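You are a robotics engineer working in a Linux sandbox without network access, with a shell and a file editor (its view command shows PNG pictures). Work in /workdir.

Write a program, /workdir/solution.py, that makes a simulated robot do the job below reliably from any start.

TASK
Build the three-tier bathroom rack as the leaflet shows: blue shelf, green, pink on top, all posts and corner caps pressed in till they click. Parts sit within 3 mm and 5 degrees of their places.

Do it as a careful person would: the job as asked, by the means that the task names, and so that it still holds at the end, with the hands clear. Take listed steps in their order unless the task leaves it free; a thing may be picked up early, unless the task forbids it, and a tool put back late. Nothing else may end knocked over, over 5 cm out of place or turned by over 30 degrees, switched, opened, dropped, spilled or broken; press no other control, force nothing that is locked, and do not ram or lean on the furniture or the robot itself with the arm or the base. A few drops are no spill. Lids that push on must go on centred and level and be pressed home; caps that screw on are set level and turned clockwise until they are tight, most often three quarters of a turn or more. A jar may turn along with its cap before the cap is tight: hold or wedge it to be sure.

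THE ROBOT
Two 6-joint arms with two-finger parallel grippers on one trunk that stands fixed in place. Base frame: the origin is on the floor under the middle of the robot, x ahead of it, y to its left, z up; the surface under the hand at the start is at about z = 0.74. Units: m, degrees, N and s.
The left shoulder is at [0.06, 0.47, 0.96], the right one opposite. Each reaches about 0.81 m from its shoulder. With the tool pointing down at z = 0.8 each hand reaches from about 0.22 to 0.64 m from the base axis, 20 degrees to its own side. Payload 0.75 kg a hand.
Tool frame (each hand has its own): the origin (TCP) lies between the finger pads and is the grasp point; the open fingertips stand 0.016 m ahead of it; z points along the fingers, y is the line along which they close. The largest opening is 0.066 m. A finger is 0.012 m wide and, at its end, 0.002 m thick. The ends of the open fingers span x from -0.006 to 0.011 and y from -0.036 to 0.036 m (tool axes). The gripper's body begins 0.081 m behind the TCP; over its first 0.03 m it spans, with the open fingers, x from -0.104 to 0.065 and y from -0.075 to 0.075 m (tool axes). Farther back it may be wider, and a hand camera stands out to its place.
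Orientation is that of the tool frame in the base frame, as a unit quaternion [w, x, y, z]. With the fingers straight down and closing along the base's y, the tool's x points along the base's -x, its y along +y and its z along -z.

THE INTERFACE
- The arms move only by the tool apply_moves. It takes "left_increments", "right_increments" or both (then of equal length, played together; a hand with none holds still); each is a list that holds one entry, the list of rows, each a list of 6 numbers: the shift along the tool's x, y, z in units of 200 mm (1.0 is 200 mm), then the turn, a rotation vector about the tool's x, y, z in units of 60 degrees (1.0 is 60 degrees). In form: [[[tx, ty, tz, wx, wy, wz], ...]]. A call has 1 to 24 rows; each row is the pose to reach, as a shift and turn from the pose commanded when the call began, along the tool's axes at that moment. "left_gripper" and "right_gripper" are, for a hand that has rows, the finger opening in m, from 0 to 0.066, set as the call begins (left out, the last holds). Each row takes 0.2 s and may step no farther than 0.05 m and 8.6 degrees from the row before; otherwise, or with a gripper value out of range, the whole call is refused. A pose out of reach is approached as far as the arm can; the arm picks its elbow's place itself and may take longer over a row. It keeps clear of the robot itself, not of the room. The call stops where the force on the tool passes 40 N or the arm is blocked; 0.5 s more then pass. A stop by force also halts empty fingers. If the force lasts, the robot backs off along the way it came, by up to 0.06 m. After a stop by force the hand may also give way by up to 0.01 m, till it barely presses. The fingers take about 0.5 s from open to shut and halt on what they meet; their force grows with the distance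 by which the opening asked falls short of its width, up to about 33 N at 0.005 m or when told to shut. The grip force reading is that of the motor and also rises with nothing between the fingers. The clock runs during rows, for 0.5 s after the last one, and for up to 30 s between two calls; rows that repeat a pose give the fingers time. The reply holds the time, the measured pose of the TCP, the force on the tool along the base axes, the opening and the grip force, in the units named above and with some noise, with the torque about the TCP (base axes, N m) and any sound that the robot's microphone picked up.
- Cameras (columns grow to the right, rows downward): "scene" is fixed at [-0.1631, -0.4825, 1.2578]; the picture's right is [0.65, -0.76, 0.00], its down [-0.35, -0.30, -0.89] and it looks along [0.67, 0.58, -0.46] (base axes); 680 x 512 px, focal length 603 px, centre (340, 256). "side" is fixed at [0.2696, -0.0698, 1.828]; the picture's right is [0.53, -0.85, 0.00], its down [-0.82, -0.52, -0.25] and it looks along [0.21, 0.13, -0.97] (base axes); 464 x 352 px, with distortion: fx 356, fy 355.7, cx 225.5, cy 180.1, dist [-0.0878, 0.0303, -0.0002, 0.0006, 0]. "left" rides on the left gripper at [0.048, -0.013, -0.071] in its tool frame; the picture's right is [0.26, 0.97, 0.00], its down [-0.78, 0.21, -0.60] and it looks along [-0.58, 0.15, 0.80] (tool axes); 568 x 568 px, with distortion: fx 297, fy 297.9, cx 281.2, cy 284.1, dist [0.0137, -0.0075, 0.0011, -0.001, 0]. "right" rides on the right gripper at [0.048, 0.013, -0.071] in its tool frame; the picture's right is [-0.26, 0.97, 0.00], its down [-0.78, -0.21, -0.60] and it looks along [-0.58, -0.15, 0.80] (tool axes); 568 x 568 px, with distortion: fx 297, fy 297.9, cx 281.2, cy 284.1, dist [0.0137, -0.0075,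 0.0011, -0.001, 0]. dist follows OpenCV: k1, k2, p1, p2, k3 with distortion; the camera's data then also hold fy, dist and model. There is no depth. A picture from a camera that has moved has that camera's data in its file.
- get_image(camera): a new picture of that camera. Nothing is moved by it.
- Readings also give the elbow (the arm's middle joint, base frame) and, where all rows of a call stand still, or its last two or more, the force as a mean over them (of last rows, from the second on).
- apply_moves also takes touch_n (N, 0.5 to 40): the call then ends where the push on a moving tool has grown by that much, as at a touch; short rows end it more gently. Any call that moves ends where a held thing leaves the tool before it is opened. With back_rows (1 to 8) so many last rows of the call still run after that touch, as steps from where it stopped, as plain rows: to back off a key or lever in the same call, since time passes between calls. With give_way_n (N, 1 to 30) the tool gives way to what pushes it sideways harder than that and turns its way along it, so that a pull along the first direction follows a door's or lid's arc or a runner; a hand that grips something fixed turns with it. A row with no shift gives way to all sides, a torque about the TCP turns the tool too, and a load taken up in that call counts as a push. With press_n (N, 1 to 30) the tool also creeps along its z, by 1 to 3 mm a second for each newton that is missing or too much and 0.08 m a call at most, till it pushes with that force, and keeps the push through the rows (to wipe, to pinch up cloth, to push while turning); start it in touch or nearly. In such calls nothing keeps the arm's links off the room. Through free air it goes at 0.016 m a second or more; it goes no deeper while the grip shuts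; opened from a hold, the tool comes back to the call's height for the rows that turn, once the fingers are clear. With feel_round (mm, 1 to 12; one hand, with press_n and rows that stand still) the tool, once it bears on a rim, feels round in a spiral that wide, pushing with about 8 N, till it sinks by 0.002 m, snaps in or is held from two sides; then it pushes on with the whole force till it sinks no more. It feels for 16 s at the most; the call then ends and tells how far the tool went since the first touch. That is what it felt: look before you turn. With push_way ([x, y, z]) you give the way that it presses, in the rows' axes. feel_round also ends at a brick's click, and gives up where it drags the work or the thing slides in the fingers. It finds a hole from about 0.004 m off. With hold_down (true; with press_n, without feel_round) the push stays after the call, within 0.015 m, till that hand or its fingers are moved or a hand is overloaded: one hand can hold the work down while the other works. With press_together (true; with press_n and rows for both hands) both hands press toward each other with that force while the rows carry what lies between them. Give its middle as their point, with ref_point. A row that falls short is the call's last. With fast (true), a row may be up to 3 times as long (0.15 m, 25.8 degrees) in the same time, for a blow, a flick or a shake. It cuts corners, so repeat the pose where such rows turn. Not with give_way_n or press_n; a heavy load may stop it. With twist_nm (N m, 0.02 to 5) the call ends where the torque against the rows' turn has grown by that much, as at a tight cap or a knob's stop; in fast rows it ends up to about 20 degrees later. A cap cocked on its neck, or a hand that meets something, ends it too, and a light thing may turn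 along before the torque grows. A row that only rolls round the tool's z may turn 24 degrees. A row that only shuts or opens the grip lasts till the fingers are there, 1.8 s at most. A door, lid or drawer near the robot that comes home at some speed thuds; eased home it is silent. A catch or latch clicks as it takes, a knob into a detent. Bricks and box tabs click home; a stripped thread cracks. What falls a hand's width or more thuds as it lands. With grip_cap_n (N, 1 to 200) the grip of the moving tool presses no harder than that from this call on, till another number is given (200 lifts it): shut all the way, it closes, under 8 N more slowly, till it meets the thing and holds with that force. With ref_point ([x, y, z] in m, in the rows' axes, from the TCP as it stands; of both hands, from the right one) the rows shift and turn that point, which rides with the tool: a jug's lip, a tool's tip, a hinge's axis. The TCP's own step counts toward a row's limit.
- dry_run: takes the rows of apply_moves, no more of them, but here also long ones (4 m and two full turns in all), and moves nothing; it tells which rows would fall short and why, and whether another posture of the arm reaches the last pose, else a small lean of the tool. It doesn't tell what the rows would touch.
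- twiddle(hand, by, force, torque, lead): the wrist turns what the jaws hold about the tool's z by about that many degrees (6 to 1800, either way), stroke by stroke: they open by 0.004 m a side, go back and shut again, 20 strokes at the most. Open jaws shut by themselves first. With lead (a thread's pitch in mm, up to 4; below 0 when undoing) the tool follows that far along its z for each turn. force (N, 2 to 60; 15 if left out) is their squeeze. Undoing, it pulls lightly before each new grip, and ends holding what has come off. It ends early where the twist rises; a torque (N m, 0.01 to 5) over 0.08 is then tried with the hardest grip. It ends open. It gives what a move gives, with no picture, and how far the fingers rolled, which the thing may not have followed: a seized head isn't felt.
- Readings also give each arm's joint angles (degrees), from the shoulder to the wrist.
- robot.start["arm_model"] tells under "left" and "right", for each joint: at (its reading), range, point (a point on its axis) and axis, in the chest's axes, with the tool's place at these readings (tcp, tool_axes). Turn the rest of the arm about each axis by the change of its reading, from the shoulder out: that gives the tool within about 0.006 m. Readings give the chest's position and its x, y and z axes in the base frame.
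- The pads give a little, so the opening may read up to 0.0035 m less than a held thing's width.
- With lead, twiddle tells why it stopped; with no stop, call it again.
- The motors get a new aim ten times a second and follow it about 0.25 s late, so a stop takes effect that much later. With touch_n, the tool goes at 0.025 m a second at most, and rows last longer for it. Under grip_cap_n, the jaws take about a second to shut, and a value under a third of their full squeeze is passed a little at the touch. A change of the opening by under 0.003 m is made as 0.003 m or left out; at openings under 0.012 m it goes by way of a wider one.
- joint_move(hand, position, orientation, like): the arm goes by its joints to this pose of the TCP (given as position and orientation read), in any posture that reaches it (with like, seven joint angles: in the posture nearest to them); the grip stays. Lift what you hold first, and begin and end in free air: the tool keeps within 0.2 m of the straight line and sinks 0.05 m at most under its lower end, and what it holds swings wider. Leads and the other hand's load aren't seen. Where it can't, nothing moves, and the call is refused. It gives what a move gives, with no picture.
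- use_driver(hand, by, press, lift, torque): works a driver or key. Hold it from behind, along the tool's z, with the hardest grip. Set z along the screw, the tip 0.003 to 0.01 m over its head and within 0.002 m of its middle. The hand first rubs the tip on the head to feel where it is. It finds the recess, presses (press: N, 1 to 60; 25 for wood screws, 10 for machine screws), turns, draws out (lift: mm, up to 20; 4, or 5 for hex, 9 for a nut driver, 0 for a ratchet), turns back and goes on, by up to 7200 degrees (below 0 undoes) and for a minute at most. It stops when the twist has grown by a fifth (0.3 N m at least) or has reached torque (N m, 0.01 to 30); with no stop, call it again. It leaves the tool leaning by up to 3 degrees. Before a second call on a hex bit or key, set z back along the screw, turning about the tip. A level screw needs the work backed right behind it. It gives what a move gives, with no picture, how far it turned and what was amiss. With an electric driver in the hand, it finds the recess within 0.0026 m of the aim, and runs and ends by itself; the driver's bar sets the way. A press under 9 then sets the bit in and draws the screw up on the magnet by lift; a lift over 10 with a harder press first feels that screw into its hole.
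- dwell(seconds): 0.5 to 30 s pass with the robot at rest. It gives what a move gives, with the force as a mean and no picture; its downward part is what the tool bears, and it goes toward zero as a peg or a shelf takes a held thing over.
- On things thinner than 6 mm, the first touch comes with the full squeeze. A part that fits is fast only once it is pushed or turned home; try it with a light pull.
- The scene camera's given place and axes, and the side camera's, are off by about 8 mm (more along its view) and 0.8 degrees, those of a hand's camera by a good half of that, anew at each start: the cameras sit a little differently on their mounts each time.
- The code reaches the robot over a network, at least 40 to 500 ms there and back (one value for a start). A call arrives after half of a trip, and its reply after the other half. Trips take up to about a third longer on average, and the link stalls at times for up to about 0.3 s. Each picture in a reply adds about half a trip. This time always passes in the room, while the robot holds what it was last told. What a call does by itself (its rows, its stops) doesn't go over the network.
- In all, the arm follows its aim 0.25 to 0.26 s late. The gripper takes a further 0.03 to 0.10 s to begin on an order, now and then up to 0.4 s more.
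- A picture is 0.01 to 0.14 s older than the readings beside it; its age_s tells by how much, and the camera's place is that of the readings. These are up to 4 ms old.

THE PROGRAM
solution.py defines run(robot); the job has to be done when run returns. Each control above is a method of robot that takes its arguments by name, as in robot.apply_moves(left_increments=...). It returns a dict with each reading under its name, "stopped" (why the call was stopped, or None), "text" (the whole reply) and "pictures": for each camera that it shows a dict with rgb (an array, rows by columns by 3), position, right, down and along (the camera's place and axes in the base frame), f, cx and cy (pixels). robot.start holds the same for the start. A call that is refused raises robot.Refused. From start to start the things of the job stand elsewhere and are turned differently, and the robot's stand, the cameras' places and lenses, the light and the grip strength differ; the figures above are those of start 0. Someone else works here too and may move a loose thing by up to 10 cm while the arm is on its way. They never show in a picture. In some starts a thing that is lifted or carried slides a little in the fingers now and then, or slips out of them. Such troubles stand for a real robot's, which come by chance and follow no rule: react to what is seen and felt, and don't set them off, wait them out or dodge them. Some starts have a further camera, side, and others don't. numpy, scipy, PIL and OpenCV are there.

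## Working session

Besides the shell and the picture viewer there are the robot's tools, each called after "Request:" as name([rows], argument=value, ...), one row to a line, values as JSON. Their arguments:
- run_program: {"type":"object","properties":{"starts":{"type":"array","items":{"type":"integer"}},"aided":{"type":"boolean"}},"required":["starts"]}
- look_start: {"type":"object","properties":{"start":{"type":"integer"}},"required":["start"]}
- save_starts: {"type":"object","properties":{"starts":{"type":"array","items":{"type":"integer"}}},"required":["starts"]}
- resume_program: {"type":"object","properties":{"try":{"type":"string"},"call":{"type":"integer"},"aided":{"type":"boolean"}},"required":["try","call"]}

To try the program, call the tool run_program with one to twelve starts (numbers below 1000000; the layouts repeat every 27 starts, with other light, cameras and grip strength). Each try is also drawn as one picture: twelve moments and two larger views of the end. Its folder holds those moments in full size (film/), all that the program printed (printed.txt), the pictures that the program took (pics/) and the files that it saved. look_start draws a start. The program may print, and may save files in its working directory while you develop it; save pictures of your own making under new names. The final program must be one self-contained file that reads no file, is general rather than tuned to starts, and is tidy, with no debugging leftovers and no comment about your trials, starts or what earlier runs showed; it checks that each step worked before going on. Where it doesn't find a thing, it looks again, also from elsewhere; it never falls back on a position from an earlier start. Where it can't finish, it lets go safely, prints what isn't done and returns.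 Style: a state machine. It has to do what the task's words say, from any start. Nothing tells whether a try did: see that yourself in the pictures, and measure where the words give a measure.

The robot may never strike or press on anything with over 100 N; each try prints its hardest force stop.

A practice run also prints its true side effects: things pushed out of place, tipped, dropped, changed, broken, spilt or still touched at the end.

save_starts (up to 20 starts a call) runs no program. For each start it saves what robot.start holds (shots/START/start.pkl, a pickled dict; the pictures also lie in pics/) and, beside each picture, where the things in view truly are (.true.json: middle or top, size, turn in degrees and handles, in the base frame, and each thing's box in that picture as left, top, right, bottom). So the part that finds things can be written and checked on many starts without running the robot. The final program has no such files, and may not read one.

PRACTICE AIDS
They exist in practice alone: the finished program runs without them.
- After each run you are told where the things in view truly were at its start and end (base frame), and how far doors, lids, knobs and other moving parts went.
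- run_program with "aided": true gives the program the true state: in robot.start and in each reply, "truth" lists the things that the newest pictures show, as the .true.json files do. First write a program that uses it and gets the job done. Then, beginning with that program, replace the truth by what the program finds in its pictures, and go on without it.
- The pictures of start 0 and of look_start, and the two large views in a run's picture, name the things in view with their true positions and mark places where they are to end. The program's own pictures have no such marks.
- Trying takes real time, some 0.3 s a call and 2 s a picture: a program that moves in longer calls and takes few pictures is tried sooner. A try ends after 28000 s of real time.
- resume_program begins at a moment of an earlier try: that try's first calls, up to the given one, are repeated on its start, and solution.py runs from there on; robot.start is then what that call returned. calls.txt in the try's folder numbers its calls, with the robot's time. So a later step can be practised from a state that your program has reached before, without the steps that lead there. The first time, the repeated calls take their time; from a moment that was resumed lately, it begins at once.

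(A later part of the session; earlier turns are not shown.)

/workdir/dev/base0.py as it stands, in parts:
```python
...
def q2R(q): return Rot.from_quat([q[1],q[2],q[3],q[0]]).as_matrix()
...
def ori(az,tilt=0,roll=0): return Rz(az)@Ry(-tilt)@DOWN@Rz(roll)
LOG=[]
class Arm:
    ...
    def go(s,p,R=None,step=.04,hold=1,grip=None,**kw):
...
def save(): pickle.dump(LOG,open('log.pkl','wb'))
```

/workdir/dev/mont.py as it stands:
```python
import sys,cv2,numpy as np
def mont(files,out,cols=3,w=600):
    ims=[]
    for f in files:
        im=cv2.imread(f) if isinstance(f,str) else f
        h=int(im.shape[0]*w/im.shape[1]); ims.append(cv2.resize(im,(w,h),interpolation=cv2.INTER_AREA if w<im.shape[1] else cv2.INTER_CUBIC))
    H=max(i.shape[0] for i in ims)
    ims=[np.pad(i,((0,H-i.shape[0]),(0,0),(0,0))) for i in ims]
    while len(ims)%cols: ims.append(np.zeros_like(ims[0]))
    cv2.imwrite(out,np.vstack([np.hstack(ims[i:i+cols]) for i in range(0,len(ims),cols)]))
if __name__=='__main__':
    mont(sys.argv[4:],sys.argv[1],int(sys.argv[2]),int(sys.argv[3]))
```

Request:
run_program(starts=[0], aided=true)

```text
start 0: the program ran to its end; ended at 53 s after 37 calls; force stops 0; side effects: none; picture: runs/004_start0/film.png
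truly, at the start (base frame, m): blue shelf middle [0.467, 0.086, 0.761], turned 83.0 degrees; green shelf middle [0.36, 0.454, 0.757], turned 83.0 degrees; pink shelf middle [0.581, 0.376, 0.757], turned 18.0 degrees; rack post middle [0.635, -0.145, 0.795], turned 78.0 degrees; rack post middle [0.624, -0.195, 0.795], turned 78.0 degrees; rack post middle [0.613, -0.246, 0.795], turned 78.0 degrees; rack post middle [0.602, -0.297, 0.795], turned 78.0 degrees; rack post middle [0.578, -0.132, 0.795], turned 78.0 degrees; rack post middle [0.567, -0.183, 0.795], turned 78.0 degrees; rack post middle [0.557, -0.234, 0.795], turned 78.0 degrees; rack post middle [0.546, -0.285, 0.795], turned 78.0 degrees; corner cap middle [0.318, -0.087, 0.751], turned 20.0 degrees; corner cap middle [0.318, -0.228, 0.751], turned 35.0 degrees; corner cap middle [0.355, -0.281, 0.751], turned 67.0 degrees; corner cap middle [0.314, 0.001, 0.751], turned -29.0 degrees; post stand middle [0.562, -0.209, 0.751], turned -102.0 degrees
truly, at the end (base frame, m): blue shelf middle [0.467, 0.086, 0.761], turned 83.0 degrees; green shelf middle [0.36, 0.454, 0.757], turned 83.0 degrees; pink shelf middle [0.581, 0.376, 0.757], turned 18.0 degrees; rack post middle [0.635, -0.145, 0.795], turned 78.0 degrees; rack post middle [0.624, -0.195, 0.795], turned 78.0 degrees; rack post middle [0.613, -0.246, 0.795], turned 78.0 degrees; rack post middle [0.602, -0.297, 0.795], turned 78.0 degrees; rack post middle [0.578, -0.132, 0.795], turned 78.0 degrees; rack post middle [0.567, -0.183, 0.795], turned 78.0 degrees; rack post middle [0.557, -0.234, 0.795], turned 78.0 degrees; rack post middle [0.546, -0.285, 0.795], turned 78.0 degrees; corner cap middle [0.318, -0.087, 0.751], turned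 20.0 degrees; corner cap middle [0.318, -0.228, 0.751], turned 35.0 degrees; corner cap middle [0.355, -0.281, 0.751], turned 67.0 degrees; corner cap middle [0.314, 0.001, 0.751], turned -29.0 degrees; post stand middle [0.562, -0.209, 0.751], turned -102.0 degrees
ot [ 0.6   0.91 -0.13] F [ 4.5 -3.4 -2.7] w 0.066 q [43.1 27.   0.  83.6  0.2 70.4 12.9] None [] 0.8s 
23 left cmd [0.4   0.15  0.906] err [ -0.7   1.9 -11. ] rot [ 0.88  1.07 -0.02] F [ 1.6 -1.7 -3.8] w 0.066 q [43.1 27.   0.  83.6  0.2 70.8 12.9] None [] 0.7s 
24 left cmd [0.4   0.15  0.908] err [ -1.7   2.4 -12.4] rot [ 1.08  1.37 -0.02] F [ 0.8  0.  -5. ] w 0.066 q [43.1 26.9  0.  83.6  0.2 71.2 12.9] None [] 0.6s 
25 left cmd [0.4  0.15 0.91] err [ -1.7   2.6 -13.4] rot [ 1.08  1.37 -0.02] F [-1.   0.8 -5.5] w 0.066 q [43.1 26.8  0.  83.5  0.2 71.4 13. ] None [] 0.6s 
26 left cmd [0.4   0.15  0.912] err [ -1.5   2.  -13.1] rot [ 1.08  1.37 -0.02] F [-0.2  0.8 -5.6] w 0.066 q [43.1 26.8  0.  83.1  0.2 71.8 13. ] None [] 0.7s 
27 left cmd [0.4  0.15 0.91] err [ -1.3   1.5 -10.6] rot [ 0.94  1.29 -0.02] F [ 3.3 -2.9 -2.8] w 0.066 q [43.2 26.8  0.  83.1  0.2 71.8 13. ] None [] 0.6s 
28 left cmd [0.4   0.15  0.908] err [-0.3  0.7 -8.3] rot [ 0.74  0.99 -0.02] F [ 5.9 -6.2 -1.1] w 0.066 q [43.2 26.7  0.  83.1  0.2 71.4 13. ] None [] 0.6s 
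29 left cmd [0.4   0.15  0.906] err [ 0.2  0.2 -6.2] rot [ 0.57  0.8  -0.02] F [ 7.  -6.8 -0.9] w 0.066 q [43.2 26.7  0.  83.1  0.2 71.2 13. ] None [] 0.6s 
30 left cmd [0.4   0.15  0.904] err [ 0.7 -0.3 -4.7] rot [ 0.26  0.52 -0.02] F [ 7.  -6.4  0.7] w 0.066 q [43.2 26.7  0.  83.3  0.2 70.7 13. ] None [] 0.7s 
31 left cmd [0.4   0.15  0.902] err [ 1.  -0.5 -2.8] rot [ 0.12  0.44 -0.02] F [ 6.3 -6.   1.2] w 0.066 q [43.2 26.7  0.  83.3  0.2 70.5 13. ] None [] 0.5s 
32 left cmd [0.4  0.15 0.9 ] err [ 0.7 -0.5 -2.4] rot [ 0.12  0.44 -0.02] F [ 6.7 -6.2  0.3] w 0.066 q [43.2 26.6  0.  83.7  0.2 70.1 13. ] None [] 0.6s 
33 right cmd [ 0.5  -0.26  0.92] err [-4.7  0.4  2.5] rot [-0.13  0.09 -0.08] F [-9.9 -5.5  0.1] w 0.066 q [25.8 28.   0.  76.4  0.  75.7  5.9] None [] 0.9s 
34 right cmd [ 0.5  -0.28  0.87] err [-0.4  0.9 -5.9] rot [-1.55  3.85 -0.15] F [ 7.6  4.3 -5. ] w 0.066 q [ 24.9  16.3   0.  119.8 -45.5   4.7  49. ] None [] 1.2s 
35 right cmd [ 0.36 -0.28  0.87] err [-0.9 -0.6  7.3] rot [-1.48  3.11 -0.08] F [-2.9 -2.8 -3.1] w 0.066 q [ 32.1  11.1   0.  112.5   0.5  59.8  11.9] None [] 1.1s 
36 right cmd [ 0.355 -0.281  0.79 ] err [ 0.   1.2 16.6] rot [-0.51  2.09  0.16] F [1.3 0.4 4. ] w 0.066 q [ 32.4  18.7   0.  118.1   0.9  45.3  54.5] None [] 1.0s 
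37 right cmd [ 0.355 -0.281  0.89 ] err [-2.5  0.2  1. ] rot [-1.74  4.1   0.27] F [ 0.4  0.3 -6.2] w 0.066 q [ 32.4   9.4   0.  112.    0.9  63.1  54.7] None [] 0.9s
```

```bash
cd /workdir; ls -R runs/004_start0 | head -40; cut -c1-260 runs/004_start0/printed.txt | head -80; head -5 runs/004_start0/calls.txt | cut -c1-400
```

```text
runs/004_start0:
calls.txt
film
film.png
log.pkl
pics
printed.txt
solution.py

runs/004_start0/film:
00_0s.png
01_6s.png
02_12s.png
03_17s.png
04_22s.png
05_28s.png
06_28s.png
07_33s.png
08_38s.png
09_44s.png
10_51s.png
11_53s.png

runs/004_start0/pics:
000_left.json
000_left.png
000_right.json
000_right.png
000_scene.json
000_scene.png
000_side.json
000_side.png
002_left.json
002_left.png
/workdir/runs/004_start0 ['Refused', 'start']
1 left cmd [0.36  0.086 0.92 ] err [-1.3 -1.   8.1] rot [-0.69 -0.57 -0.23] F [ 1.4 -2.2  3.9] w 0.066 q [52.2 27.8  0.  75.7  0.  75.7 52. ] None [] 0.7s 
time_s: 1.4
left_position: [0.3587, 0.085, 0.9281]
left_orientation: [0.005, 0.002, 1.0, -0.006]
left_contact_force: [1.4, -2.2, 3.9]
left_moment: [0.07, 0.16, 0.04]
left_grip_width: 0.066
left_grip_force: 0.1
left_joint angles: [52.2, 27.8, 0.0, 75.7, 0.0, 75.7, 52.0]
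left_elbow: [0.178, 0.318, 1.1979]
right_position: [0.4138, -0.3002, 1.0244]
right_orientation: [-0.004, -0.001, 1.0, -0.003]
right_contact_force: [-0.8, -2.0, -1.6]
right_moment: [0.08, -0.01, 0.02]
right_grip_width: 0.066
right_grip_force: 0.0
right_joint angles: [25.7, 7.0, 0.0, 88.1, -0.1, 85.5, 25.5]
right_elbow: [0.146, -0.4289, 1.2509]
left joints allow a turn about the tool's z of: [220.0, -120.0]
chest position: [-0.0, 0.0, 0.96]
chest axes: [[1.0, 0.0, 0.0], [0.0, 1.0, 0.0], [0.0, 0.0, 1.0]]
['stopped', 'text', 'time_s', 'left_position', 'left_orientation', 'left_contact_force', 'left_moment', 'left_grip_width', 'left_grip_force', 'left_joint angles', 'left_elbow', 'right_position', 'right_orientation', 'right_contact_force', 'right_moment', 'righ
taken
3 left cmd [0.42  0.086 0.87 ] err [-2.6  1.6  3.1] rot [ 0.11 -0.11 -0.23] F [-9.5  9.5 -0.4] w 0.066 q [47.  39.   0.  67.  -0.1 74.  46.7] None [] 0.9s 
4 left cmd [0.42  0.086 0.87 ] err [-1.6  0.5  3.3] rot [-0.23 -0.34 -0.23] F [-7.8  6.5 -0.3] w 0.0 q [46.9 39.1  0.  66.8 -0.1 73.8 46.7] None [] 0.8s 
5 left cmd [0.42  0.086 0.87 ] err [-1.3  0.4  3.3] rot [-0.23 -0.34 -0.23] F [-7.2  7.6  0. ] w 0.0182 q [46.9 39.1  0.  66.8 -0.1 73.8 46.7] None [] 0.7s 
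6 left cmd [0.42  0.086 0.87 ] err [-1.4  0.2  3.5] rot [-0.28 -0.16  0.2 ] F [-8.9 10.2 -0.7] w 0.066 q [46.9 39.2  0.  66.7  0.  73.9 17. ] None [] 0.9s 
7 left cmd [0.4  0.15 0.81] err [-2.5  0.6 -9.2] rot [ 0.85  0.96 -0.02] F [ 8.5 -8.5 -4.2] w 0.066 q [43.4 35.3  0.  89.2  0.1 56.8 13.3] None [] 0.9s 
8 left cmd [0.4  0.15 0.9 ] err [ -4.7   2.3 -13.3] rot [ 1.08  1.37 -0.02] F [-1.4  0.4 -6.1] w 0.066 q [43.4 27.2  0.  85.   0.1 69.6 13.3] None [] 0.9s 
9 left cmd [0.402 0.15  0.9  ] err [ -4.3   2.  -10.2] rot [ 0.88  1.07 -0.02] F [-1.8  0.8 -5.6] w 0.066 q [43.2 27.2  0.  84.4  0.1 69.9 13.2] None [] 0.8s 
10 left cmd [0.404 0.15  0.9  ] err [-4.6  0.9 -7.4] rot [ 0.6   0.91 -0.02] F [-3.5  2.6 -3.8] w 0.066 q [43.2 27.1  0.  83.9  0.1 70.1 13.1] None [] 0.6s 
11 left cmd [0.406 0.15  0.9  ] err [-3.7  0.5 -4.8] rot [ 0.29  0.63 -0.02] F [-5.2  3.8 -3.1] w 0.066 q [43.  27.1  0.  83.4  0.1 70.3 12.8] None [] 0.6s 
12 left cmd [0.408 0.15  0.9  ] err [-2.9  0.4 -2.1] rot [ 0.2   0.3  -0.02] F [-7.   5.8 -3.1] w 0.066 q [42.7 27.1  0.  82.8  0.1 70.5 12.6] None [] 0.6s 
13 left cmd [0.41 0.15 0.9 ] err [-2.8  0.4  0.3] rot [ 0.06  0.22 -0.02] F [-7.5  6.6 -3. ] w 0.066 q [42.6 27.1  0.  82.4  0.2 70.7 12.5] None [] 0.8s 
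14 left cmd [0.412 0.15  0.9  ] err [-2.5  0.2  2.5] rot [-0.25 -0.05 -0.02] F [-9.   6.4 -0.9] w 0.066 q [42.4 27.1  0.  81.9  0.2 70.8 12.3] None [] 0.6s 
15 left cmd [0.41 0.15 0.9 ] err [-0.3  0.1  2.5] rot [-0.25 -0.05 -0.02] F [-2.5  1.5  0.9] w 0.066 q [42.4 27.1  0.  81.8  0.2 70.9 12.3] None [] 0.6s 
16 left cmd [0.408 0.15  0.9  ] err [1.6 0.1 2.5] rot [-0.25 -0.05 -0.02] F [ 1.3 -2.1  0.8] w 0.066 q [42.4 27.1  0.  81.9  0.2 70.9 12.3] None [] 0.6s 
17 left cmd [0.406 0.15  0.9  ] err [ 1.9 -0.5  1.1] rot [-0.11  0.03 -0.13] F [ 5.9 -3.6  1.6] w 0.066 q [42.6 27.1  0.  82.1  0.2 70.8 12.4] None [] 0.8s 
18 left cmd [0.404 0.15  0.9  ] err [ 0.6  0.3 -2.3] rot [ 0.23  0.41 -0.13] F [ 6.3 -5.9  0.9] w 0.066 q [42.8 27.1  0.  82.8  0.2 70.5 12.6] None [] 0.6s 
19 left cmd [0.402 0.15  0.9  ] err [ 0.3  0.2 -4.6] rot [ 0.4   0.6  -0.13] F [ 6.9 -5.8  0.3] w 0.066 q [43.  27.1  0.  83.3  0.2 70.3 12.8] None [] 0.6s 
20 left cmd [0.4  0.15 0.9 ] err [ 1.1  0.3 -5.7] rot [ 0.43  0.72 -0.02] F [ 7.9 -6.9  0.5] w 0.066 q [43.1 27.1  0.  83.6  0.2 70.1 12.9] None [] 0.6s 
21 left cmd [0.4   0.15  0.902] err [ 0.9  0.3 -7.6] rot [ 0.43  0.72 -0.02] F [ 5.5 -4.8 -2.3] w 0.066 q [43.1 27.1  0.  83.6  0.2 70.1 12.9] None [] 0.6s 
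22 left cmd [0.4   0.15  0.904] err [ 0.1  0.9 -9.3] rot [ 0.6   0.91 -0.13] F [ 4.5 -3.4 -2.7] w 0.066 q [43.1 27.   0.  83.6  0.2 70.4 12.9] None [] 0.8s 
23 left cmd [0.4   0.15  0.906] err [ -0.7   1.9 -11. ] rot [ 0.88  1.07 -0.02] F [ 1.6 -1.7 -3.8] w 0.066 q [43.1 27.   0.  83.6  0.2 70.8 12.9] None [] 0.7s 
24 left cmd [0.4   0.15  0.908] err [ -1.7   2.4 -12.4] rot [ 1.08  1.37 -0.02] F [ 0.8  0.  -5. ] w 0.066 q [43.1 26.9  0.  83.6  0.2 71.2 12.9] None [] 0.6s 
25 left cmd [0.4  0.15 0.91] err [ -1.7   2.6 -13.4] rot [ 1.08  1.37 -0.02] F [-1.   0.8 -5.5] w 0.066 q [43.1 26.8  0.  83.5  0.2 71.4 13. ] None [] 0.6s 
26 left cmd [0.4   0.15  0.912] err [ -1.5   2.  -13.1] rot [ 1.08  1.37 -0.02] F [-0.2  0.8 -5.6] w 0.066 q [43.1 26.8  0.  83.1  0.2 71.8 13. ] None [] 0.7s 
27 left cmd [0.4  0.15 0.91] err [ -1.3   1.5 -10.6] rot [ 0.94  1.29 -0.02] F [ 3.3 -2.9 -2.8] w 0.066 q [43.2 26.8  0.  83.1  0.2 71.8 13. ] None [] 0.6s 
28 left cmd [0.4   0.15  0.908] err [-0.3  0.7 -8.3] rot [ 0.74  0.99 -0.02] F [ 5.9 -6.2 -1.1] w 0.066 q [43.2 26.7  0.  83.1  0.2 71.4 13. ] None [] 0.6s 
29 left cmd [0.4   0.15  0.906] err [ 0.2  0.2 -6.2] rot [ 0.57  0.8  -0.02] F [ 7.  -6.8 -0.9] w 0.066 q [43.2 26.7  0.  83.1  0.2 71.2 13. ] None [] 0.6s 
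30 left cmd [0.4   0.15  0.904] err [ 0.7 -0.3 -4.7] rot [ 0.26  0.52 -0.02] F [ 7.  -6.4  0.7] w 0.066 q [43.2 26.7  0.  83.3  0.2 70.7 13. ] None [] 0.7s 
31 left cmd [0.4   0.15  0.902] err [ 1.  -0.5 -2.8] rot [ 0.12  0.44 -0.02] F [ 6.3 -6.   1.2] w 0.066 q [43.2 26.7  0.  83.3  0.2 70.5 13. ] None [] 0.5s 
32 left cmd [0.4  0.15 0.9 ] err [ 0.7 -0.5 -2.4] rot [ 0.12  0.44 -0.02] F [ 6.7 -6.2  0.3] w 0.066 q [43.2 26.6  0.  83.7  0.2 70.1 13. ] None [] 0.6s 
33 right cmd [ 0.5  -0.26  0.92] err [-4.7  0.4  2.5] rot [-0.13  0.09 -0.08] F [-9.9 -5.5  0.1] w 0.066 q [25.8 28.   0.  76.4  0.  75.7  5.9] None [] 0.9s 
34 right cmd [ 0.5  -0.28  0.87] err [-0.4  0.9 -5.9] rot [-1.55  3.85 -0.15] F [ 7.6  4.3 -5. ] w 0.066 q [ 24.9  16.3   0.  119.8 -45.5   4.7  49. ] None [] 1.2s 
35 right cmd [ 0.36 -0.28  0.87] err [-0.9 -0.6  7.3] rot [-1.48  3.11 -0.08] F [-2.9 -2.8 -3.1] w 0.066 q [ 32.1  11.1   0.  112.5   0.5  59.8  11.9] None [] 1.1s 
36 right cmd [ 0.355 -0.281  0.79 ] err [ 0.   1.2 16.6] rot [-0.51  2.09  0.16] F [1.3 0.4 4. ] w 0.066 q [ 32.4  18.7   0.  118.1   0.9  45.3  54.5] None [] 1.0s 
37 right cmd [ 0.355 -0.281  0.89 ] err [-2.5  0.2  1. ] rot [-1.74  4.1   0.27] F [ 0.4  0.3 -6.2] w 0.066 q [ 32.4   9.4   0.  112.    0.9  63.1  54.7] None [] 0.9s 
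1 1.4 s apply_moves
2 1.7 s get_image
3 3.3 s apply_moves
4 5.0 s apply_moves
5 6.5 s apply_moves
```

View /workdir/runs/004_start0/film.png

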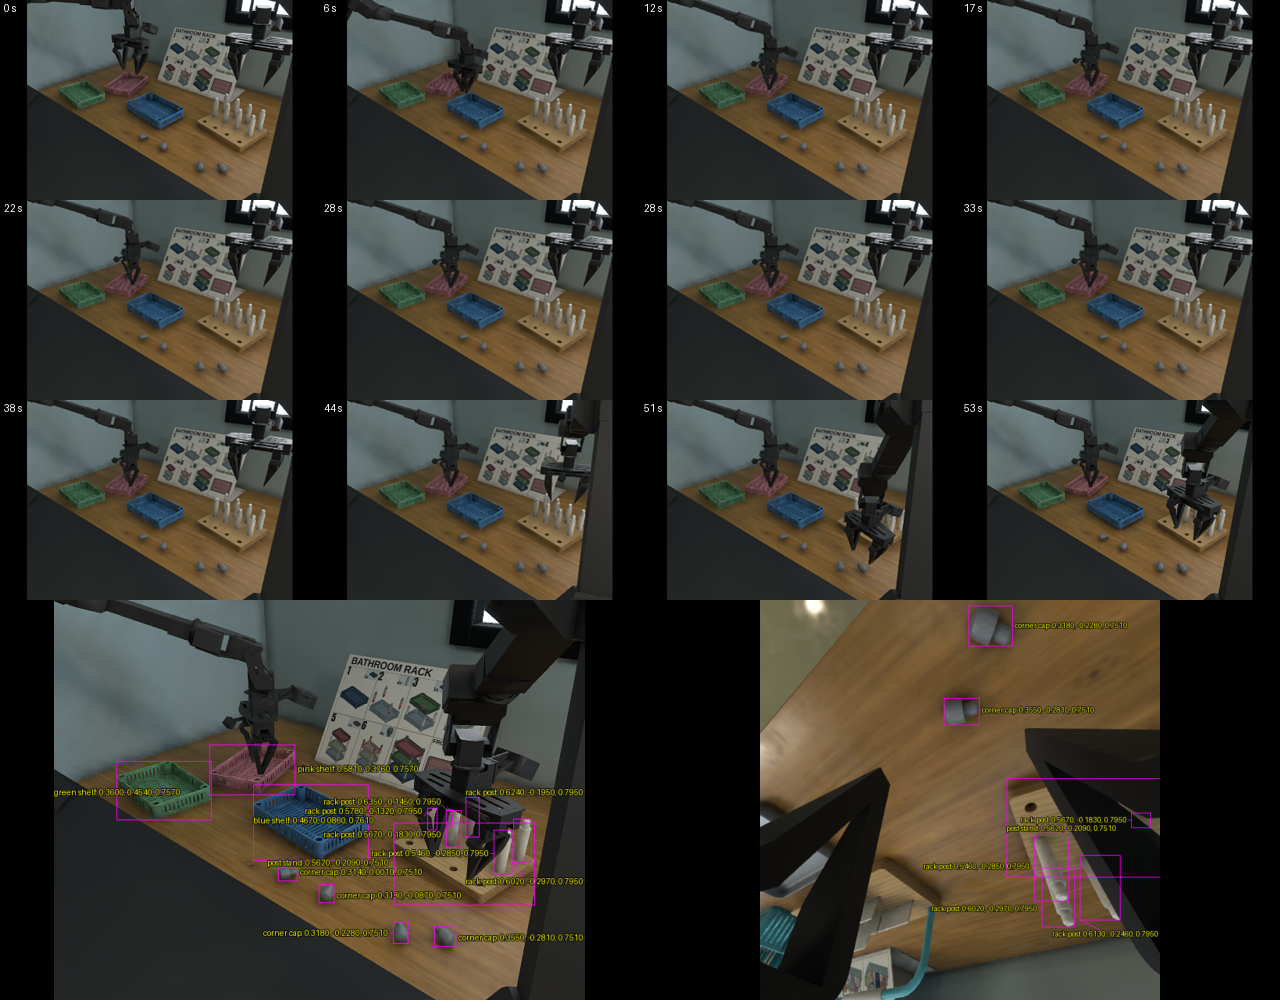

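```bash
cd /workdir; cat > dev/kin0.py <<'E'
import pickle,numpy as np,sys
sys.path.insert(0,'/workdir/dev')
from base0 import *
J=[0,1,3,4,5,6]
class Kin:
    def __init__(s,m,chest):
        s.at=np.array(m['at'])[J];s.pt=np.array(m['point'])[J]+chest;s.ax=np.array(m['axis'])[J];s.ax/=np.linalg.norm(s.ax,axis=1)[:,None]
        s.tcp=np.array(m['tcp'])+chest;u,_,v=np.linalg.svd(np.array(m['tool_axes']).T);s.R0=u@v;s.rng=np.array(m['range'])[J]
    def fk(s,q,jac=False):
        R=np.eye(3);t=np.zeros(3);A=[];P=[]
        for i in range(6):
            a=R@s.ax[i];p=R@s.pt[i]+t;A.append(a);P.append(p)
            D=Rot.from_rotvec(a*np.radians(q[i]-s.at[i])).as_matrix()
            R=D@R;t=D@(t-p)+p
        p=R@s.tcp+t
        if jac:
            A=np.array(A);P=np.array(P)
            return p,R@s.R0,np.vstack([np.cross(A,p-P).T,A.T])
        return p,R@s.R0
    def ik(s,p,R,q):
        q=np.array(q,float)
        for i in range(50):
            a,B,Jm=s.fk(q,True);e=np.r_[p-a,Rot.from_matrix(R@B.T).as_rotvec()]
            if np.abs(e).max()<1e-7:break
            q+=np.degrees(np.linalg.solve(Jm.T@Jm+1e-6*np.eye(6),Jm.T@e))
        return q
if __name__=='__main__':
    L=pickle.load(open(sys.argv[1],'rb'))
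    K={h:Kin(L[0]['arm_model'][h],np.array(L[0]['chest position'])) for h in('left','right')}
    for h in K: print(h,K[h].fk(np.zeros(6)))
    for i,r in enumerate(L):
        if 'cmd' not in r: continue
        h,cp,cR=r['cmd'];q=np.array(r[h+'_joint angles'])[J];p=np.array(r[h+'_position']);R=q2R(r[h+'_orientation'])
        a,B=K[h].fk(q);qm=K[h].ik(p,R,q);qc=K[h].ik(cp,cR,q)
        print(i,h,'fkerr',((a-p)*1000).round(1),'q',qm.round(2),'cmd-q',(qc-qm).round(2),r[h+'_contact_force'])
E
python3 dev/kin0.py runs/004_start0/log.pkl; python3 -c "
import pickle
L=pickle.load(open('runs/004_start0/log.pkl','rb'))
print(L[1].keys()); print(L[2].keys()); print(L[2]['truth'][:2]); print(L[1].get('truth'))
"
```

```text
left (array([0.1195, 0.47  , 1.7598]), array([[ 1.    ,  0.0009, -0.0008],
       [-0.0009,  1.    ,  0.    ],
       [ 0.0008, -0.    ,  1.    ]]))
right (array([ 0.1194, -0.47  ,  1.7597]), array([[ 1.    , -0.0007, -0.0008],
       [ 0.0007,  1.    , -0.    ],
       [ 0.0008,  0.    ,  1.    ]]))
1 left fkerr [-0.1  0.1 -0.3] q [52.19 27.76 75.71  0.01 75.67 51.92] cmd-q [-0.2   1.03 -0.14  0.03 -0.    0.02] [1.4, -2.2, 3.9]
3 left fkerr [-0.1 -0.3  0.1] q [46.99 39.01 67.01 -0.13 74.02 46.75] cmd-q [-0.15  0.84 -0.9   0.17  0.06  0.03] [-9.5, 9.5, -0.4]
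4 left fkerr [0.6 0.4 0. ] q [46.96 39.01 66.96 -0.06 73.66 46.7 ] cmd-q [-0.13  0.83 -0.86  0.1   0.43  0.08] [-7.8, 6.5, -0.3]
5 left fkerr [0.3 0.5 0. ] q [46.95 39.07 66.85 -0.06 73.71 46.69] cmd-q [-0.11  0.77 -0.75  0.1   0.38  0.09] [-7.2, 7.6, 0.0]
6 left fkerr [ 0.2  0.4 -0.6] q [46.91 39.15 66.67  0.09 73.91 17.04] cmd-q [-0.07  0.7  -0.58 -0.08  0.2  -0.25] [-8.9, 10.2, -0.7]
7 left fkerr [-0.  -0.1 -0. ] q [43.4  35.3  89.19  0.06 56.83 13.3 ] cmd-q [-0.14 -1.35  0.4  -0.05 -0.34 -0.09] [8.5, -8.5, -4.2]
8 left fkerr [-0.1  0.2 -0.1] q [43.38 27.22 84.94  0.18 69.63 13.25] cmd-q [-0.12 -1.14 -0.84 -0.17  0.24 -0.04] [-1.4, 0.4, -6.1]
9 left fkerr [ 0.2  0.2 -0.3] q [43.23 27.12 84.46  0.11 69.85 13.13] cmd-q [-0.14 -0.77 -0.81 -0.1   0.2  -0.09] [-1.8, 0.8, -5.6]
10 left fkerr [ 0.1 -0.2  0.1] q [43.15 27.09 83.94  0.21 70.09 13.01] cmd-q [-0.23 -0.47 -0.74 -0.2   0.13 -0.14] [-3.5, 2.6, -3.8]
11 left fkerr [-0.3  0.1 -0.1] q [42.93 27.08 83.41  0.25 70.21 12.78] cmd-q [-0.17 -0.19 -0.67 -0.23  0.19 -0.07] [-5.2, 3.8, -3.1]
12 left fkerr [0.4 0.3 0.2] q [42.77 27.09 82.84  0.07 70.47 12.68] cmd-q [-0.18  0.07 -0.55 -0.06  0.12 -0.14] [-7.0, 5.8, -3.1]
13 left fkerr [-0.3 -0.3 -0.3] q [42.58 27.12 82.31  0.12 70.82 12.47] cmd-q [-0.15  0.32 -0.48 -0.11 -0.05 -0.09] [-7.5, 6.6, -3.0]
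14 left fkerr [ 0.2 -0.4 -0. ] q [42.39 27.05 81.98  0.17 70.81 12.27] cmd-q [-0.12  0.67 -0.62 -0.16  0.15 -0.05] [-9.0, 6.4, -0.9]
15 left fkerr [ 0.1 -0.4  0.5] q [42.38 27.09 81.91  0.17 70.84 12.26] cmd-q [ 0.05  0.35 -0.08 -0.16 -0.06  0.12] [-2.5, 1.5, 0.9]
16 left fkerr [-0.2 -0.1 -0. ] q [42.39 27.08 81.94  0.17 70.83 12.27] cmd-q [ 0.2   0.09  0.35 -0.16 -0.24  0.27] [1.3, -2.1, 0.8]
17 left fkerr [-0.1 -0.2  0.4] q [42.6  27.11 82.16  0.12 70.72 12.39] cmd-q [ 0.15 -0.22  0.58 -0.11 -0.31  0.32] [5.9, -3.6, 1.6]
18 left fkerr [ 0.1 -0.5  0.4] q [42.8  27.12 82.84  0.13 70.54 12.58] cmd-q [ 0.12 -0.5   0.36 -0.12 -0.32  0.29] [6.3, -5.9, 0.9]
19 left fkerr [-0.1 -0.2  0.2] q [43.   27.14 83.28  0.14 70.35 12.77] cmd-q [ 0.09 -0.79  0.38 -0.13 -0.3   0.27] [6.9, -5.8, 0.3]
20 left fkerr [-0.1 -0.3 -0.2] q [43.06 27.11 83.56  0.2  70.2  12.93] cmd-q [ 0.19 -1.02  0.54 -0.19 -0.33  0.28] [7.9, -6.9, 0.5]
21 left fkerr [ 0.1 -0.3 -0.3] q [43.08 27.07 83.59  0.2  70.2  12.95] cmd-q [ 0.18 -1.13  0.32 -0.19 -0.01  0.26] [5.5, -4.8, -2.3]
22 left fkerr [ 0.2 -0.3  0.3] q [43.09 27.03 83.6   0.2  70.49 12.85] cmd-q [ 0.17 -1.22  0.13 -0.19  0.02  0.36] [4.5, -3.4, -2.7]
23 left fkerr [-0.  -0.3 -0. ] q [43.11 26.98 83.63  0.11 70.82 13.01] cmd-q [ 0.15 -1.3  -0.09 -0.09  0.01  0.2 ] [1.6, -1.7, -3.8]
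24 left fkerr [0.  0.1 0.2] q [43.12 26.97 83.53  0.17 71.28 13.  ] cmd-q [ 0.14 -1.42 -0.18 -0.16 -0.14  0.21] [0.8, 0.0, -5.0]
25 left fkerr [ 0.  -0.1  0.6] q [43.1  26.88 83.48  0.17 71.42 12.98] cmd-q [ 0.15 -1.45 -0.33 -0.16  0.04  0.22] [-1.0, 0.8, -5.5]
26 left fkerr [0.3 0.  0.2] q [43.14 26.83 83.1   0.17 71.86 13.02] cmd-q [ 0.12 -1.52 -0.15 -0.16 -0.07  0.19] [-0.2, 0.8, -5.6]
27 left fkerr [-0.4 -0.1 -0.3] q [43.15 26.78 83.07  0.22 71.78 13.01] cmd-q [ 0.11 -1.35  0.08 -0.21 -0.31  0.2 ] [3.3, -2.9, -2.8]
28 left fkerr [-0.3 -0.3  0.2] q [43.16 26.77 83.03  0.16 71.48 13.05] cmd-q [ 0.1  -1.21  0.31 -0.14 -0.33  0.16] [5.9, -6.2, -1.1]
29 left fkerr [-0.3 -0.3  0.1] q [43.17 26.72 83.08  0.15 71.22 13.05] cmd-q [ 0.09 -1.04  0.46 -0.14 -0.39  0.15] [7.0, -6.8, -0.9]
30 left fkerr [-0.3 -0.3 -0.4] q [43.15 26.62 83.35  0.19 70.64 13.02] cmd-q [ 0.1  -0.81  0.38 -0.18 -0.13  0.18] [7.0, -6.4, 0.7]
31 left fkerr [-0.1 -0.5 -0.3] q [43.13 26.59 83.41  0.24 70.45 12.98] cmd-q [ 0.13 -0.65  0.5  -0.23 -0.26  0.23] [6.3, -6.0, 1.2]
32 left fkerr [-0.3 -0.1  0.1] q [43.15 26.66 83.62  0.24 70.17 13.  ] cmd-q [ 0.11 -0.58  0.47 -0.23 -0.3   0.2 ] [6.7, -6.2, 0.3]
33 right fkerr [0.2 0.2 0.1] q [25.83 28.01 76.4  -0.08 75.78  5.88] cmd-q [-0.32  0.85 -0.92  0.08 -0.07 -0.41] [-9.9, -5.5, 0.1]
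34 right fkerr [ 0.   0.2 -0.4] q [ 24.9   16.23 119.87 -46.78   4.67  50.38] cmd-q [  -0.16   -0.87    2.57 -261.65   -8.95  261.46] [7.6, 4.3, -5.0]
35 right fkerr [0.3 0.2 0.2] q [ 32.11  11.11 112.54   0.48  59.82  11.89] cmd-q [ 0.23 -0.95  3.01 -0.47 -5.47  0.4 ] [-2.9, -2.8, -3.1]
36 right fkerr [-0.  -0.5  0.2] q [ 32.41  18.75 118.06   1.02  45.26  54.49] cmd-q [ 0.23  1.42  2.21 -0.96 -5.68  1.07] [1.3, 0.4, 4.0]
37 right fkerr [ 0.  -0.3 -0.2] q [ 32.48   9.36 112.01   0.85  63.05  54.75] cmd-q [ 0.16 -2.12  3.06 -0.81 -5.33  0.82] [0.4, 0.3, -6.2]
dict_keys(['stopped', 'text', 'time_s', 'left_position', 'left_orientation', 'left_contact_force', 'left_moment', 'left_grip_width', 'left_grip_force', 'left_joint angles', 'left_elbow', 'right_position', 'right_orientation', 'right_contact_force', 'right_moment', 'right_grip_width', 'right_grip_force', 'right_joint angles', 'right_elbow', "left joints allow a turn about the tool's z of", 'chest position', 'chest axes', 'truth', 'pictures', 'cmd'])
dict_keys(['stopped', 'text', 'taken', 'truth', 'pictures'])
[{'name': 'blue shelf', 'centre': [0.467, 0.086, 0.761], 'size': [0.21, 0.14, 0.042], 'yaw': 83.0, 'tilt': 0, 'foot_top_z': [0.74, 0.782]}, {'name': 'green shelf', 'centre': [0.36, 0.454, 0.757], 'size': [0.21, 0.14, 0.034], 'yaw': 83.0, 'tilt': 0, 'foot_top_z': [0.74, 0.774]}]
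[{'name': 'blue shelf', 'centre': [0.467, 0.086, 0.761], 'size': [0.21, 0.14, 0.042], 'yaw': 83.0, 'tilt': 0, 'foot_top_z': [0.74, 0.782]}, {'name': 'green shelf', 'centre': [0.36, 0.454, 0.757], 'size': [0.21, 0.14, 0.034], 'yaw': 83.0, 'tilt': 0, 'foot_top_z': [0.74, 0.774]}, {'name': 'pink shelf', 'centre': [0.581, 0.376, 0.757], 'size': [0.21, 0.14, 0.034], 'yaw': 18.0, 'tilt': 0, 'foot_top_z': [0.74, 0.774]}, {'name': 'rack post', 'centre': [0.635, -0.145, 0.795], 'size': [0.018, 0.018, 0.094], 'yaw': 78.0, 'tilt': 0, 'foot_top_z': [0.748, 0.842]}, {'name': 'rack post', 'centre': [0.624, -0.195, 0.795], 'size': [0.018, 0.018, 0.094], 'yaw': 78.0, 'tilt': 0, 'foot_top_z': [0.748, 0.842]}, {'name': 'rack post', 'centre': [0.613, -0.246, 0.795], 'size': [0.018, 0.018, 0.094], 'yaw': 78.0, 'tilt': 0, 'foot_top_z': [0.748, 0.842]}, {'name': 'rack post', 'centre': [0.602, -0.297, 0.795], 'size': [0.018, 0.018, 0.094], 'yaw': 78.0, 'tilt': 0, 'foot_top_z': [0.748, 0.842]}, {'name': 'rack post', 'centre': [0.578, -0.132, 0.795], 'size': [0.018, 0.018, 0.094], 'yaw': 78.0, 'tilt': 0, 'foot_top_z': [0.748, 0.842]}, {'name': 'rack post', 'centre': [0.567, -0.183, 0.795], 'size': [0.018, 0.018, 0.094], 'yaw': 78.0, 'tilt': 0, 'foot_top_z': [0.748, 0.842]}, {'name': 'rack post', 'centre': [0.557, -0.234, 0.795], 'size': [0.018, 0.018, 0.094], 'yaw': 78.0, 'tilt': 0, 'foot_top_z': [0.748, 0.842]}, {'name': 'rack post', 'centre': [0.546, -0.285, 0.795], 'size': [0.018, 0.018, 0.094], 'yaw': 78.0, 'tilt': 0, 'foot_top_z': [0.748, 0.842]}, {'name': 'corner cap', 'centre': [0.318, -0.087, 0.751], 'size': [0.022, 0.022, 0.032], 'yaw': 20.0, 'tilt': 90, 'foot_top_z': [0.74, 0.762]}, {'name': 'corner cap', 'centre': [0.318, -0.228, 0.751], 'size': [0.022, 0.022, 0.032], 'yaw': 35.0, 'tilt':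 90, 'foot_top_z': [0.74, 0.762]}, {'name': 'corner cap', 'centre': [0.355, -0.281, 0.751], 'size': [0.022, 0.022, 0.032], 'yaw': 67.0, 'tilt': 90, 'foot_top_z': [0.74, 0.762]}, {'name': 'corner cap', 'centre': [0.314, 0.001, 0.751], 'size': [0.022, 0.022, 0.032], 'yaw': -29.0, 'tilt': 90, 'foot_top_z': [0.74, 0.762]}, {'name': 'post stand', 'centre': [0.562, -0.209, 0.751], 'size': [0.2, 0.16, 0.022], 'yaw': -102.0, 'tilt': 0, 'foot_top_z': [0.74, 0.762]}]
```

```bash
cd /workdir; cat dev/base0.py > solution.py; cat >> solution.py <<'E'
def run(robot):
    LOG.append(robot.start)
    L=Arm(robot,'left');R=Arm(robot,'right')
    def pic(c):
        r=robot.get_image(camera=c);LOG.append(r);print(len(LOG)-1,'pic',c)
    L.go([.40,.086,.92],ori(0));pic('left')
    L.go([.42,.086,.85],ori(0,-10));pic('left')
    L.go([.42,.086,.85],ori(0,-10),grip=0.0,hold=4);pic('left')
    L.go([.42,.086,.85],ori(0,-10),grip=0.018,hold=4);pic('left')
    L.go([.42,.086,.85],ori(0,-10),grip=0.035,hold=4);pic('left')
    L.go([.45,.17,.82],ori(-30),grip=0.066);pic('left')
    L.go([.50,.15,.88],ori(-5,-30));pic('left')
    L.go([.47,.15,.83],ori(-90,30));pic('left')
    L.go([.47,.24,.80],ori(-90,30));pic('left')
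    L.go([.40,.30,.90],ori(-45,0));
    L.go([.40,.45,.90],ori(0,-20));pic('left')
    L.go([.38,.45,.82],ori(0,0));pic('left')
    L.go([.56,.38,.88],ori(0,0));pic('left')
    R.go([.50,-.26,.92],ori(20));pic('right')
    R.go([.546,-.285,.875],ori(20));pic('right')
    R.go([.53,-.29,.87],ori(20,30));pic('right')
    R.go([.49,-.30,.84],ori(20,30));pic('right')
    R.go([.40,-.28,.87],ori(20,0))
    R.go([.355,-.281,.775],ori(-23,0));pic('right')
    R.go([.355,-.281,.79],ori(67,0));pic('right')
    R.go([.355,-.281,.89],ori(67,0))
    save()
E
```

```text
(no output)
```

Request:
run_program(starts=[0], aided=true)

```text
start 0: the program ran to its end; ended at 53 s after 39 calls; force stops 0; side effects: none; picture: runs/005_start0/film.png
truly, at the start (base frame, m): blue shelf middle [0.467, 0.086, 0.761], turned 83.0 degrees; green shelf middle [0.36, 0.454, 0.757], turned 83.0 degrees; pink shelf middle [0.581, 0.376, 0.757], turned 18.0 degrees; rack post middle [0.635, -0.145, 0.795], turned 78.0 degrees; rack post middle [0.624, -0.195, 0.795], turned 78.0 degrees; rack post middle [0.613, -0.246, 0.795], turned 78.0 degrees; rack post middle [0.602, -0.297, 0.795], turned 78.0 degrees; rack post middle [0.578, -0.132, 0.795], turned 78.0 degrees; rack post middle [0.567, -0.183, 0.795], turned 78.0 degrees; rack post middle [0.557, -0.234, 0.795], turned 78.0 degrees; rack post middle [0.546, -0.285, 0.795], turned 78.0 degrees; corner cap middle [0.318, -0.087, 0.751], turned 20.0 degrees; corner cap middle [0.318, -0.228, 0.751], turned 35.0 degrees; corner cap middle [0.355, -0.281, 0.751], turned 67.0 degrees; corner cap middle [0.314, 0.001, 0.751], turned -29.0 degrees; post stand middle [0.562, -0.209, 0.751], turned -102.0 degrees
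truly, at the end (base frame, m): blue shelf middle [0.427, 0.051, 0.761], turned 84.0 degrees; green shelf middle [0.363, 0.454, 0.757], turned 82.0 degrees; pink shelf middle [0.581, 0.376, 0.757], turned 18.0 degrees; rack post middle [0.635, -0.145, 0.795], turned 78.0 degrees; rack post middle [0.624, -0.195, 0.795], turned 78.0 degrees; rack post middle [0.613, -0.246, 0.795], turned 78.0 degrees; rack post middle [0.602, -0.297, 0.795], turned 78.0 degrees; rack post middle [0.578, -0.132, 0.795], turned 78.0 degrees; rack post middle [0.567, -0.183, 0.795], turned 78.0 degrees; rack post middle [0.557, -0.234, 0.795], turned 78.0 degrees; rack post middle [0.546, -0.285, 0.795], turned 78.0 degrees; corner cap middle [0.318, -0.087, 0.751], turned 20.0 degrees; corner cap middle [0.318, -0.228, 0.751], turned 35.0 degrees; corner cap middle [0.355, -0.281, 0.751], turned 67.0 degrees; corner cap middle [0.314, 0.001, 0.751], turned -29.0 degrees; post stand middle [0.562, -0.209, 0.751], turned -102.0 degrees
19.7  10.4 114.4  24.1] None [] 0.9s 
14 pic left
15 left cmd [0.47 0.15 0.83] err [-10.1   5.5 -26.1] rot [-2.34 -6.3  -6.28] F [ 8.8 -5.1 -3.8] w 0.066 q [  27.9   34.8    0.    97.    46.2   39.2 -104.5] None [] 1.9s 
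16 pic left
17 left cmd [0.47 0.24 0.8 ] err [ 10.2  -1.8 -14.6] rot [-3.16 -8.02 -6.09] F [-1.1 -0.6  2.5] w 0.066 q [  16.7   35.     0.   102.1   51.3   40.6 -121.1] None [] 0.9s 
18 pic left
19 left cmd [0.4 0.3 0.9] err [  2.2  14.9 -39. ] rot [-2.74 -6.31 -6.02] F [ 7.7 -3.5 -2.8] w 0.066 q [ 24.3  10.8   0.  117.    0.3  45.3 -27. ] None [] 1.4s 
20 left cmd [0.4  0.45 0.9 ] err [ 17.1  11.3 -38.7] rot [-3.38 -7.45 -6.63] F [-8.6 -0.5  0.5] w 0.066 q [  0.5  18.8   0.  105.4   1.6  68.5  -7.4] None [] 1.3s 
21 pic left
22 left cmd [0.38 0.45 0.82] err [ 31.3   8.3 -38. ] rot [-3.21 -7.34 -6.2 ] F [ 2.9 -0.9  0.9] w 0.066 q [ -0.1  18.9   0.  125.9   7.6  28.3 -12.8] None [] 1.0s 
23 pic left
24 left cmd [0.56 0.38 0.88] err [  6.4  -3.8 -14.3] rot [-3.1  -7.   -5.97] F [-12.3   3.2   0. ] w 0.066 q [ 9.6 32.9  0.  79.9  2.7 59.9  2.4] None [] 1.3s 
25 pic left
26 right cmd [ 0.5  -0.26  0.92] err [-2.1  0.6  4.1] rot [ 0.05  0.36 -0.3 ] F [-10.2  -5.6   0.1] w 0.066 q [25.6 28.5  0.  75.2  0.2 76.6  5.8] None [] 1.1s 
27 pic right
28 right cmd [ 0.546 -0.285  0.875] err [-2.1  1.6  4.5] rot [ 0.05  0.36 -0.19] F [-11.4  -3.3   0.3] w 0.066 q [21.  37.8  0.  67.9  0.2 74.7  1.1] None [] 0.8s 
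29 pic right
30 right cmd [ 0.53 -0.29  0.87] err [ -0.9  -0.8 -12.4] rot [-0.61  1.57 -0.06] F [ 9.7  3.4 -3.4] w 0.066 q [ 21.1  22.3   0.  104.9  -1.1  24.6   1.9] None [] 1.0s 
31 pic right
32 right cmd [ 0.49 -0.3   0.84] err [-1.2 -2.4 -8.7] rot [-0.4   1.46  0.12] F [ 8.9  3.6 -3.9] w 0.066 q [ 21.7  19.6   0.  116.4  -2.7  15.6   4. ] None [] 0.8s 
33 pic right
34 right cmd [ 0.4  -0.28  0.87] err [-1.6 -2.6 -8. ] rot [-0.72  0.8   0.04] F [-1.9 -1.1 -4.7] w 0.066 q [ 29.1  16.6   0.  107.6  -0.3  56.9   9.2] None [] 1.0s 
35 right cmd [ 0.355 -0.281  0.775] err [3.6 2.1 4.8] rot [ 0.31 -0.76 -0.07] F [2.5 1.  3.7] w 0.066 q [ 32.7  21.9   0.  120.1  -0.2  37.1  55.8] None [] 1.1s 
36 pic right
37 right cmd [ 0.355 -0.281  0.79 ] err [-3.5 -2.2 -8.4] rot [-0.85  1.08 -0.26] F [ 2.   1.9 -6.7] w 0.066 q [ 32.7  21.6   0.  120.3  -0.1  39.6 -34.1] None [] 1.7s 
38 pic right
39 right cmd [ 0.355 -0.281  0.89 ] err [-2.  -1.5 -9.1] rot [-0.95  1.43 -0.26] F [ 0.8 -0.1 -5.6] w 0.066 q [ 32.7   8.7   0.  115.1  -0.1  57.9 -34.1] None [] 1.0s
```

```bash
cd /workdir; cut -c1-220 runs/005_start0/printed.txt | head -16; python3 -c "
import pickle
L=pickle.load(open('runs/005_start0/log.pkl','rb'))
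for i in (11,13,15): print(i,[l for l in L[i]['text'].split('\n') if not l.startswith(('right_','left_','chest'))])
L=pickle.load(open('runs/004_start0/log.pkl','rb'))
for i in (34,35): print(i,[l for l in L[i]['text'].split('\n') if not l.startswith(('right_','left_','chest'))])
"; ls runs/005_start0/pics/*.png | tr '\n' ' '; cd runs/005_start0/pics; python3 /workdir/dev/mont.py /workdir/v/a.png 3 568 002_left.png 004_left.png 006_left.png 008_left.png 010_left.png 012_left.png 014_left.png 016_left.png 018_left.png;  python3 /workdir/dev/mont.py /workdir/v/b.png 3 568 021_left.png 023_left.png 025_left.png 027_right.png 029_right.png 031_right.png 033_right.png 036_right.png 038_right.png
```

```text
1 left cmd [0.4   0.086 0.92 ] err [-0.8 -0.2  8.4] rot [-0.69 -0.69 -0.  ] F [ 1.5 -2.   4. ] w 0.066 q [48.6 33.   0.  66.8  0.  79.2 48.5] None [] 0.8s 
2 pic left
3 left cmd [0.42  0.086 0.85 ] err [-1.9  0.8  2.9] rot [-0.34 -0.36  0.03] F [-11.8  10.9  -0.8] w 0.066 q [44.3 46.   0.  58.6  7.1 82.3 42.8] None [] 0.9s 
4 pic left
5 left cmd [0.42  0.086 0.85 ] err [-1.5  0.4  3.1] rot [-0.46 -0.36  0.04] F [-11.4  10.1  -0.5] w 0.0 q [44.3 46.1  0.  58.5  7.1 82.3 42.8] None [] 1.2s 
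6 pic left
7 left cmd [0.42  0.086 0.85 ] err [-0.8  0.1  3.2] rot [-0.46 -0.36  0.04] F [-10.2   9.   -0.4] w 0.0182 q [44.2 46.1  0.  58.3  7.1 82.3 42.8] None [] 1.0s 
8 pic left
9 left cmd [0.42  0.086 0.85 ] err [-0.6  0.1  3.1] rot [-0.46 -0.36  0.04] F [-2.7  3.1  1.7] w 0.035 q [44.2 46.2  0.  58.3  7.1 82.3 42.8] None [] 1.1s 
10 pic left
11 left cmd [0.45 0.17 0.82] err [ -3.8  -0.7 -11.3] rot [0.64 1.49 0.45] F [ 9.6 -8.7 -3.1] w 0.066 q [37.7 38.7  0.  80.9  0.5 62.   7.8] None [] 1.0s 
12 pic left
13 left cmd [0.5  0.15 0.88] err [-14.6   3.8 -11.6] rot [-2.75 -7.59 -6.26] F [-12.3   8.2   0.2] w 0.066 q [ 33.1  65.7   0.   19.7  10.4 114.4  24.1] None [] 0.9s 
14 pic left
15 left cmd [0.47 0.15 0.83] err [-10.1   5.5 -26.1] rot [-2.34 -6.3  -6.28] F [ 8.8 -5.1 -3.8] w 0.066 q [  27.9   34.8    0.    97.    46.2   39.2 -104.5] None [] 1.9s 
16 pic left
11 ['time_s: 13.9', "left joints allow a turn about the tool's z of: [180.0, -160.0]"]
13 ['time_s: 16.1', 'left hand out of reach, approached as far as the arm can: row 4 (row 4: the arm is stretched; short by 0.005 m and 2.0 degrees)', "left joints allow a turn about the tool's z of: [200.0, -150.0]"]
15 ['time_s: 20.3', "left joints allow a turn about the tool's z of: [70.0, -280.0]"]
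34 ['time_s: 46.3', "right hand out of reach, approached as far as the arm can: row 6 (row 6: the arm can't take that pose from this posture; short by 0.003 m and 3.0 degrees)", "right joints allow a turn about the tool's z of: [130.0, -240.0]"]
35 ['time_s: 48.8', "right joints allow a turn about the tool's z of: [160.0, -180.0]"]
runs/005_start0/pics/000_left.png runs/005_start0/pics/000_right.png runs/005_start0/pics/000_scene.png runs/005_start0/pics/000_side.png runs/005_start0/pics/002_left.png runs/005_start0/pics/004_left.png runs/005_start0/pics/007_left.png runs/005_start0/pics/009_left.png runs/005_start0/pics/012_left.png runs/005_start0/pics/014_left.png runs/005_start0/pics/016_left.png runs/005_start0/pics/019_left.png runs/005_start0/pics/021_left.png runs/005_start0/pics/025_left.png runs/005_start0/pics/027_left.png runs/005_start0/pics/030_left.png runs/005_start0/pics/032_right.png runs/005_start0/pics/035_right.png runs/005_start0/pics/037_right.png runs/005_start0/pics/040_right.png runs/005_start0/pics/043_right.png runs/005_start0/pics/046_right.png [ WARN:0@0.026] global loadsave.cpp:275 findDecoder imread_('006_left.png'): can't open/read file: check file path/integrity
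Traceback (most recent call last):
  File "/workdir/dev/mont.py", line 12, in <module>
    mont(sys.argv[4:],sys.argv[1],int(sys.argv[2]),int(sys.argv[3]))
    ~~~~^^^^^^^^^^^^^^^^^^^^^^^^^^^^^^^^^^^^^^^^^^^^^^^^^^^^^^^^^^^^
  File "/workdir/dev/mont.py", line 6, in mont
    h=int(im.shape[0]*w/im.shape[1]); ims.append(cv2.resize(im,(w,h),interpolation=cv2.INTER_AREA if w<im.shape[1] else cv2.INTER_CUBIC))
          ^^^^^^^^
AttributeError: 'NoneType' object has no attribute 'shape'
[ WARN:0@0.015] global loadsave.cpp:275 findDecoder imread_('023_left.png'): can't open/read file: check file path/integrity
Traceback (most recent call last):
  File "/workdir/dev/mont.py", line 12, in <module>
    mont(sys.argv[4:],sys.argv[1],int(sys.argv[2]),int(sys.argv[3]))
    ~~~~^^^^^^^^^^^^^^^^^^^^^^^^^^^^^^^^^^^^^^^^^^^^^^^^^^^^^^^^^^^^
  File "/workdir/dev/mont.py", line 6, in mont
    h=int(im.shape[0]*w/im.shape[1]); ims.append(cv2.resize(im,(w,h),interpolation=cv2.INTER_AREA if w<im.shape[1] else cv2.INTER_CUBIC))
          ^^^^^^^^
AttributeError: 'NoneType' object has no attribute 'shape'
```

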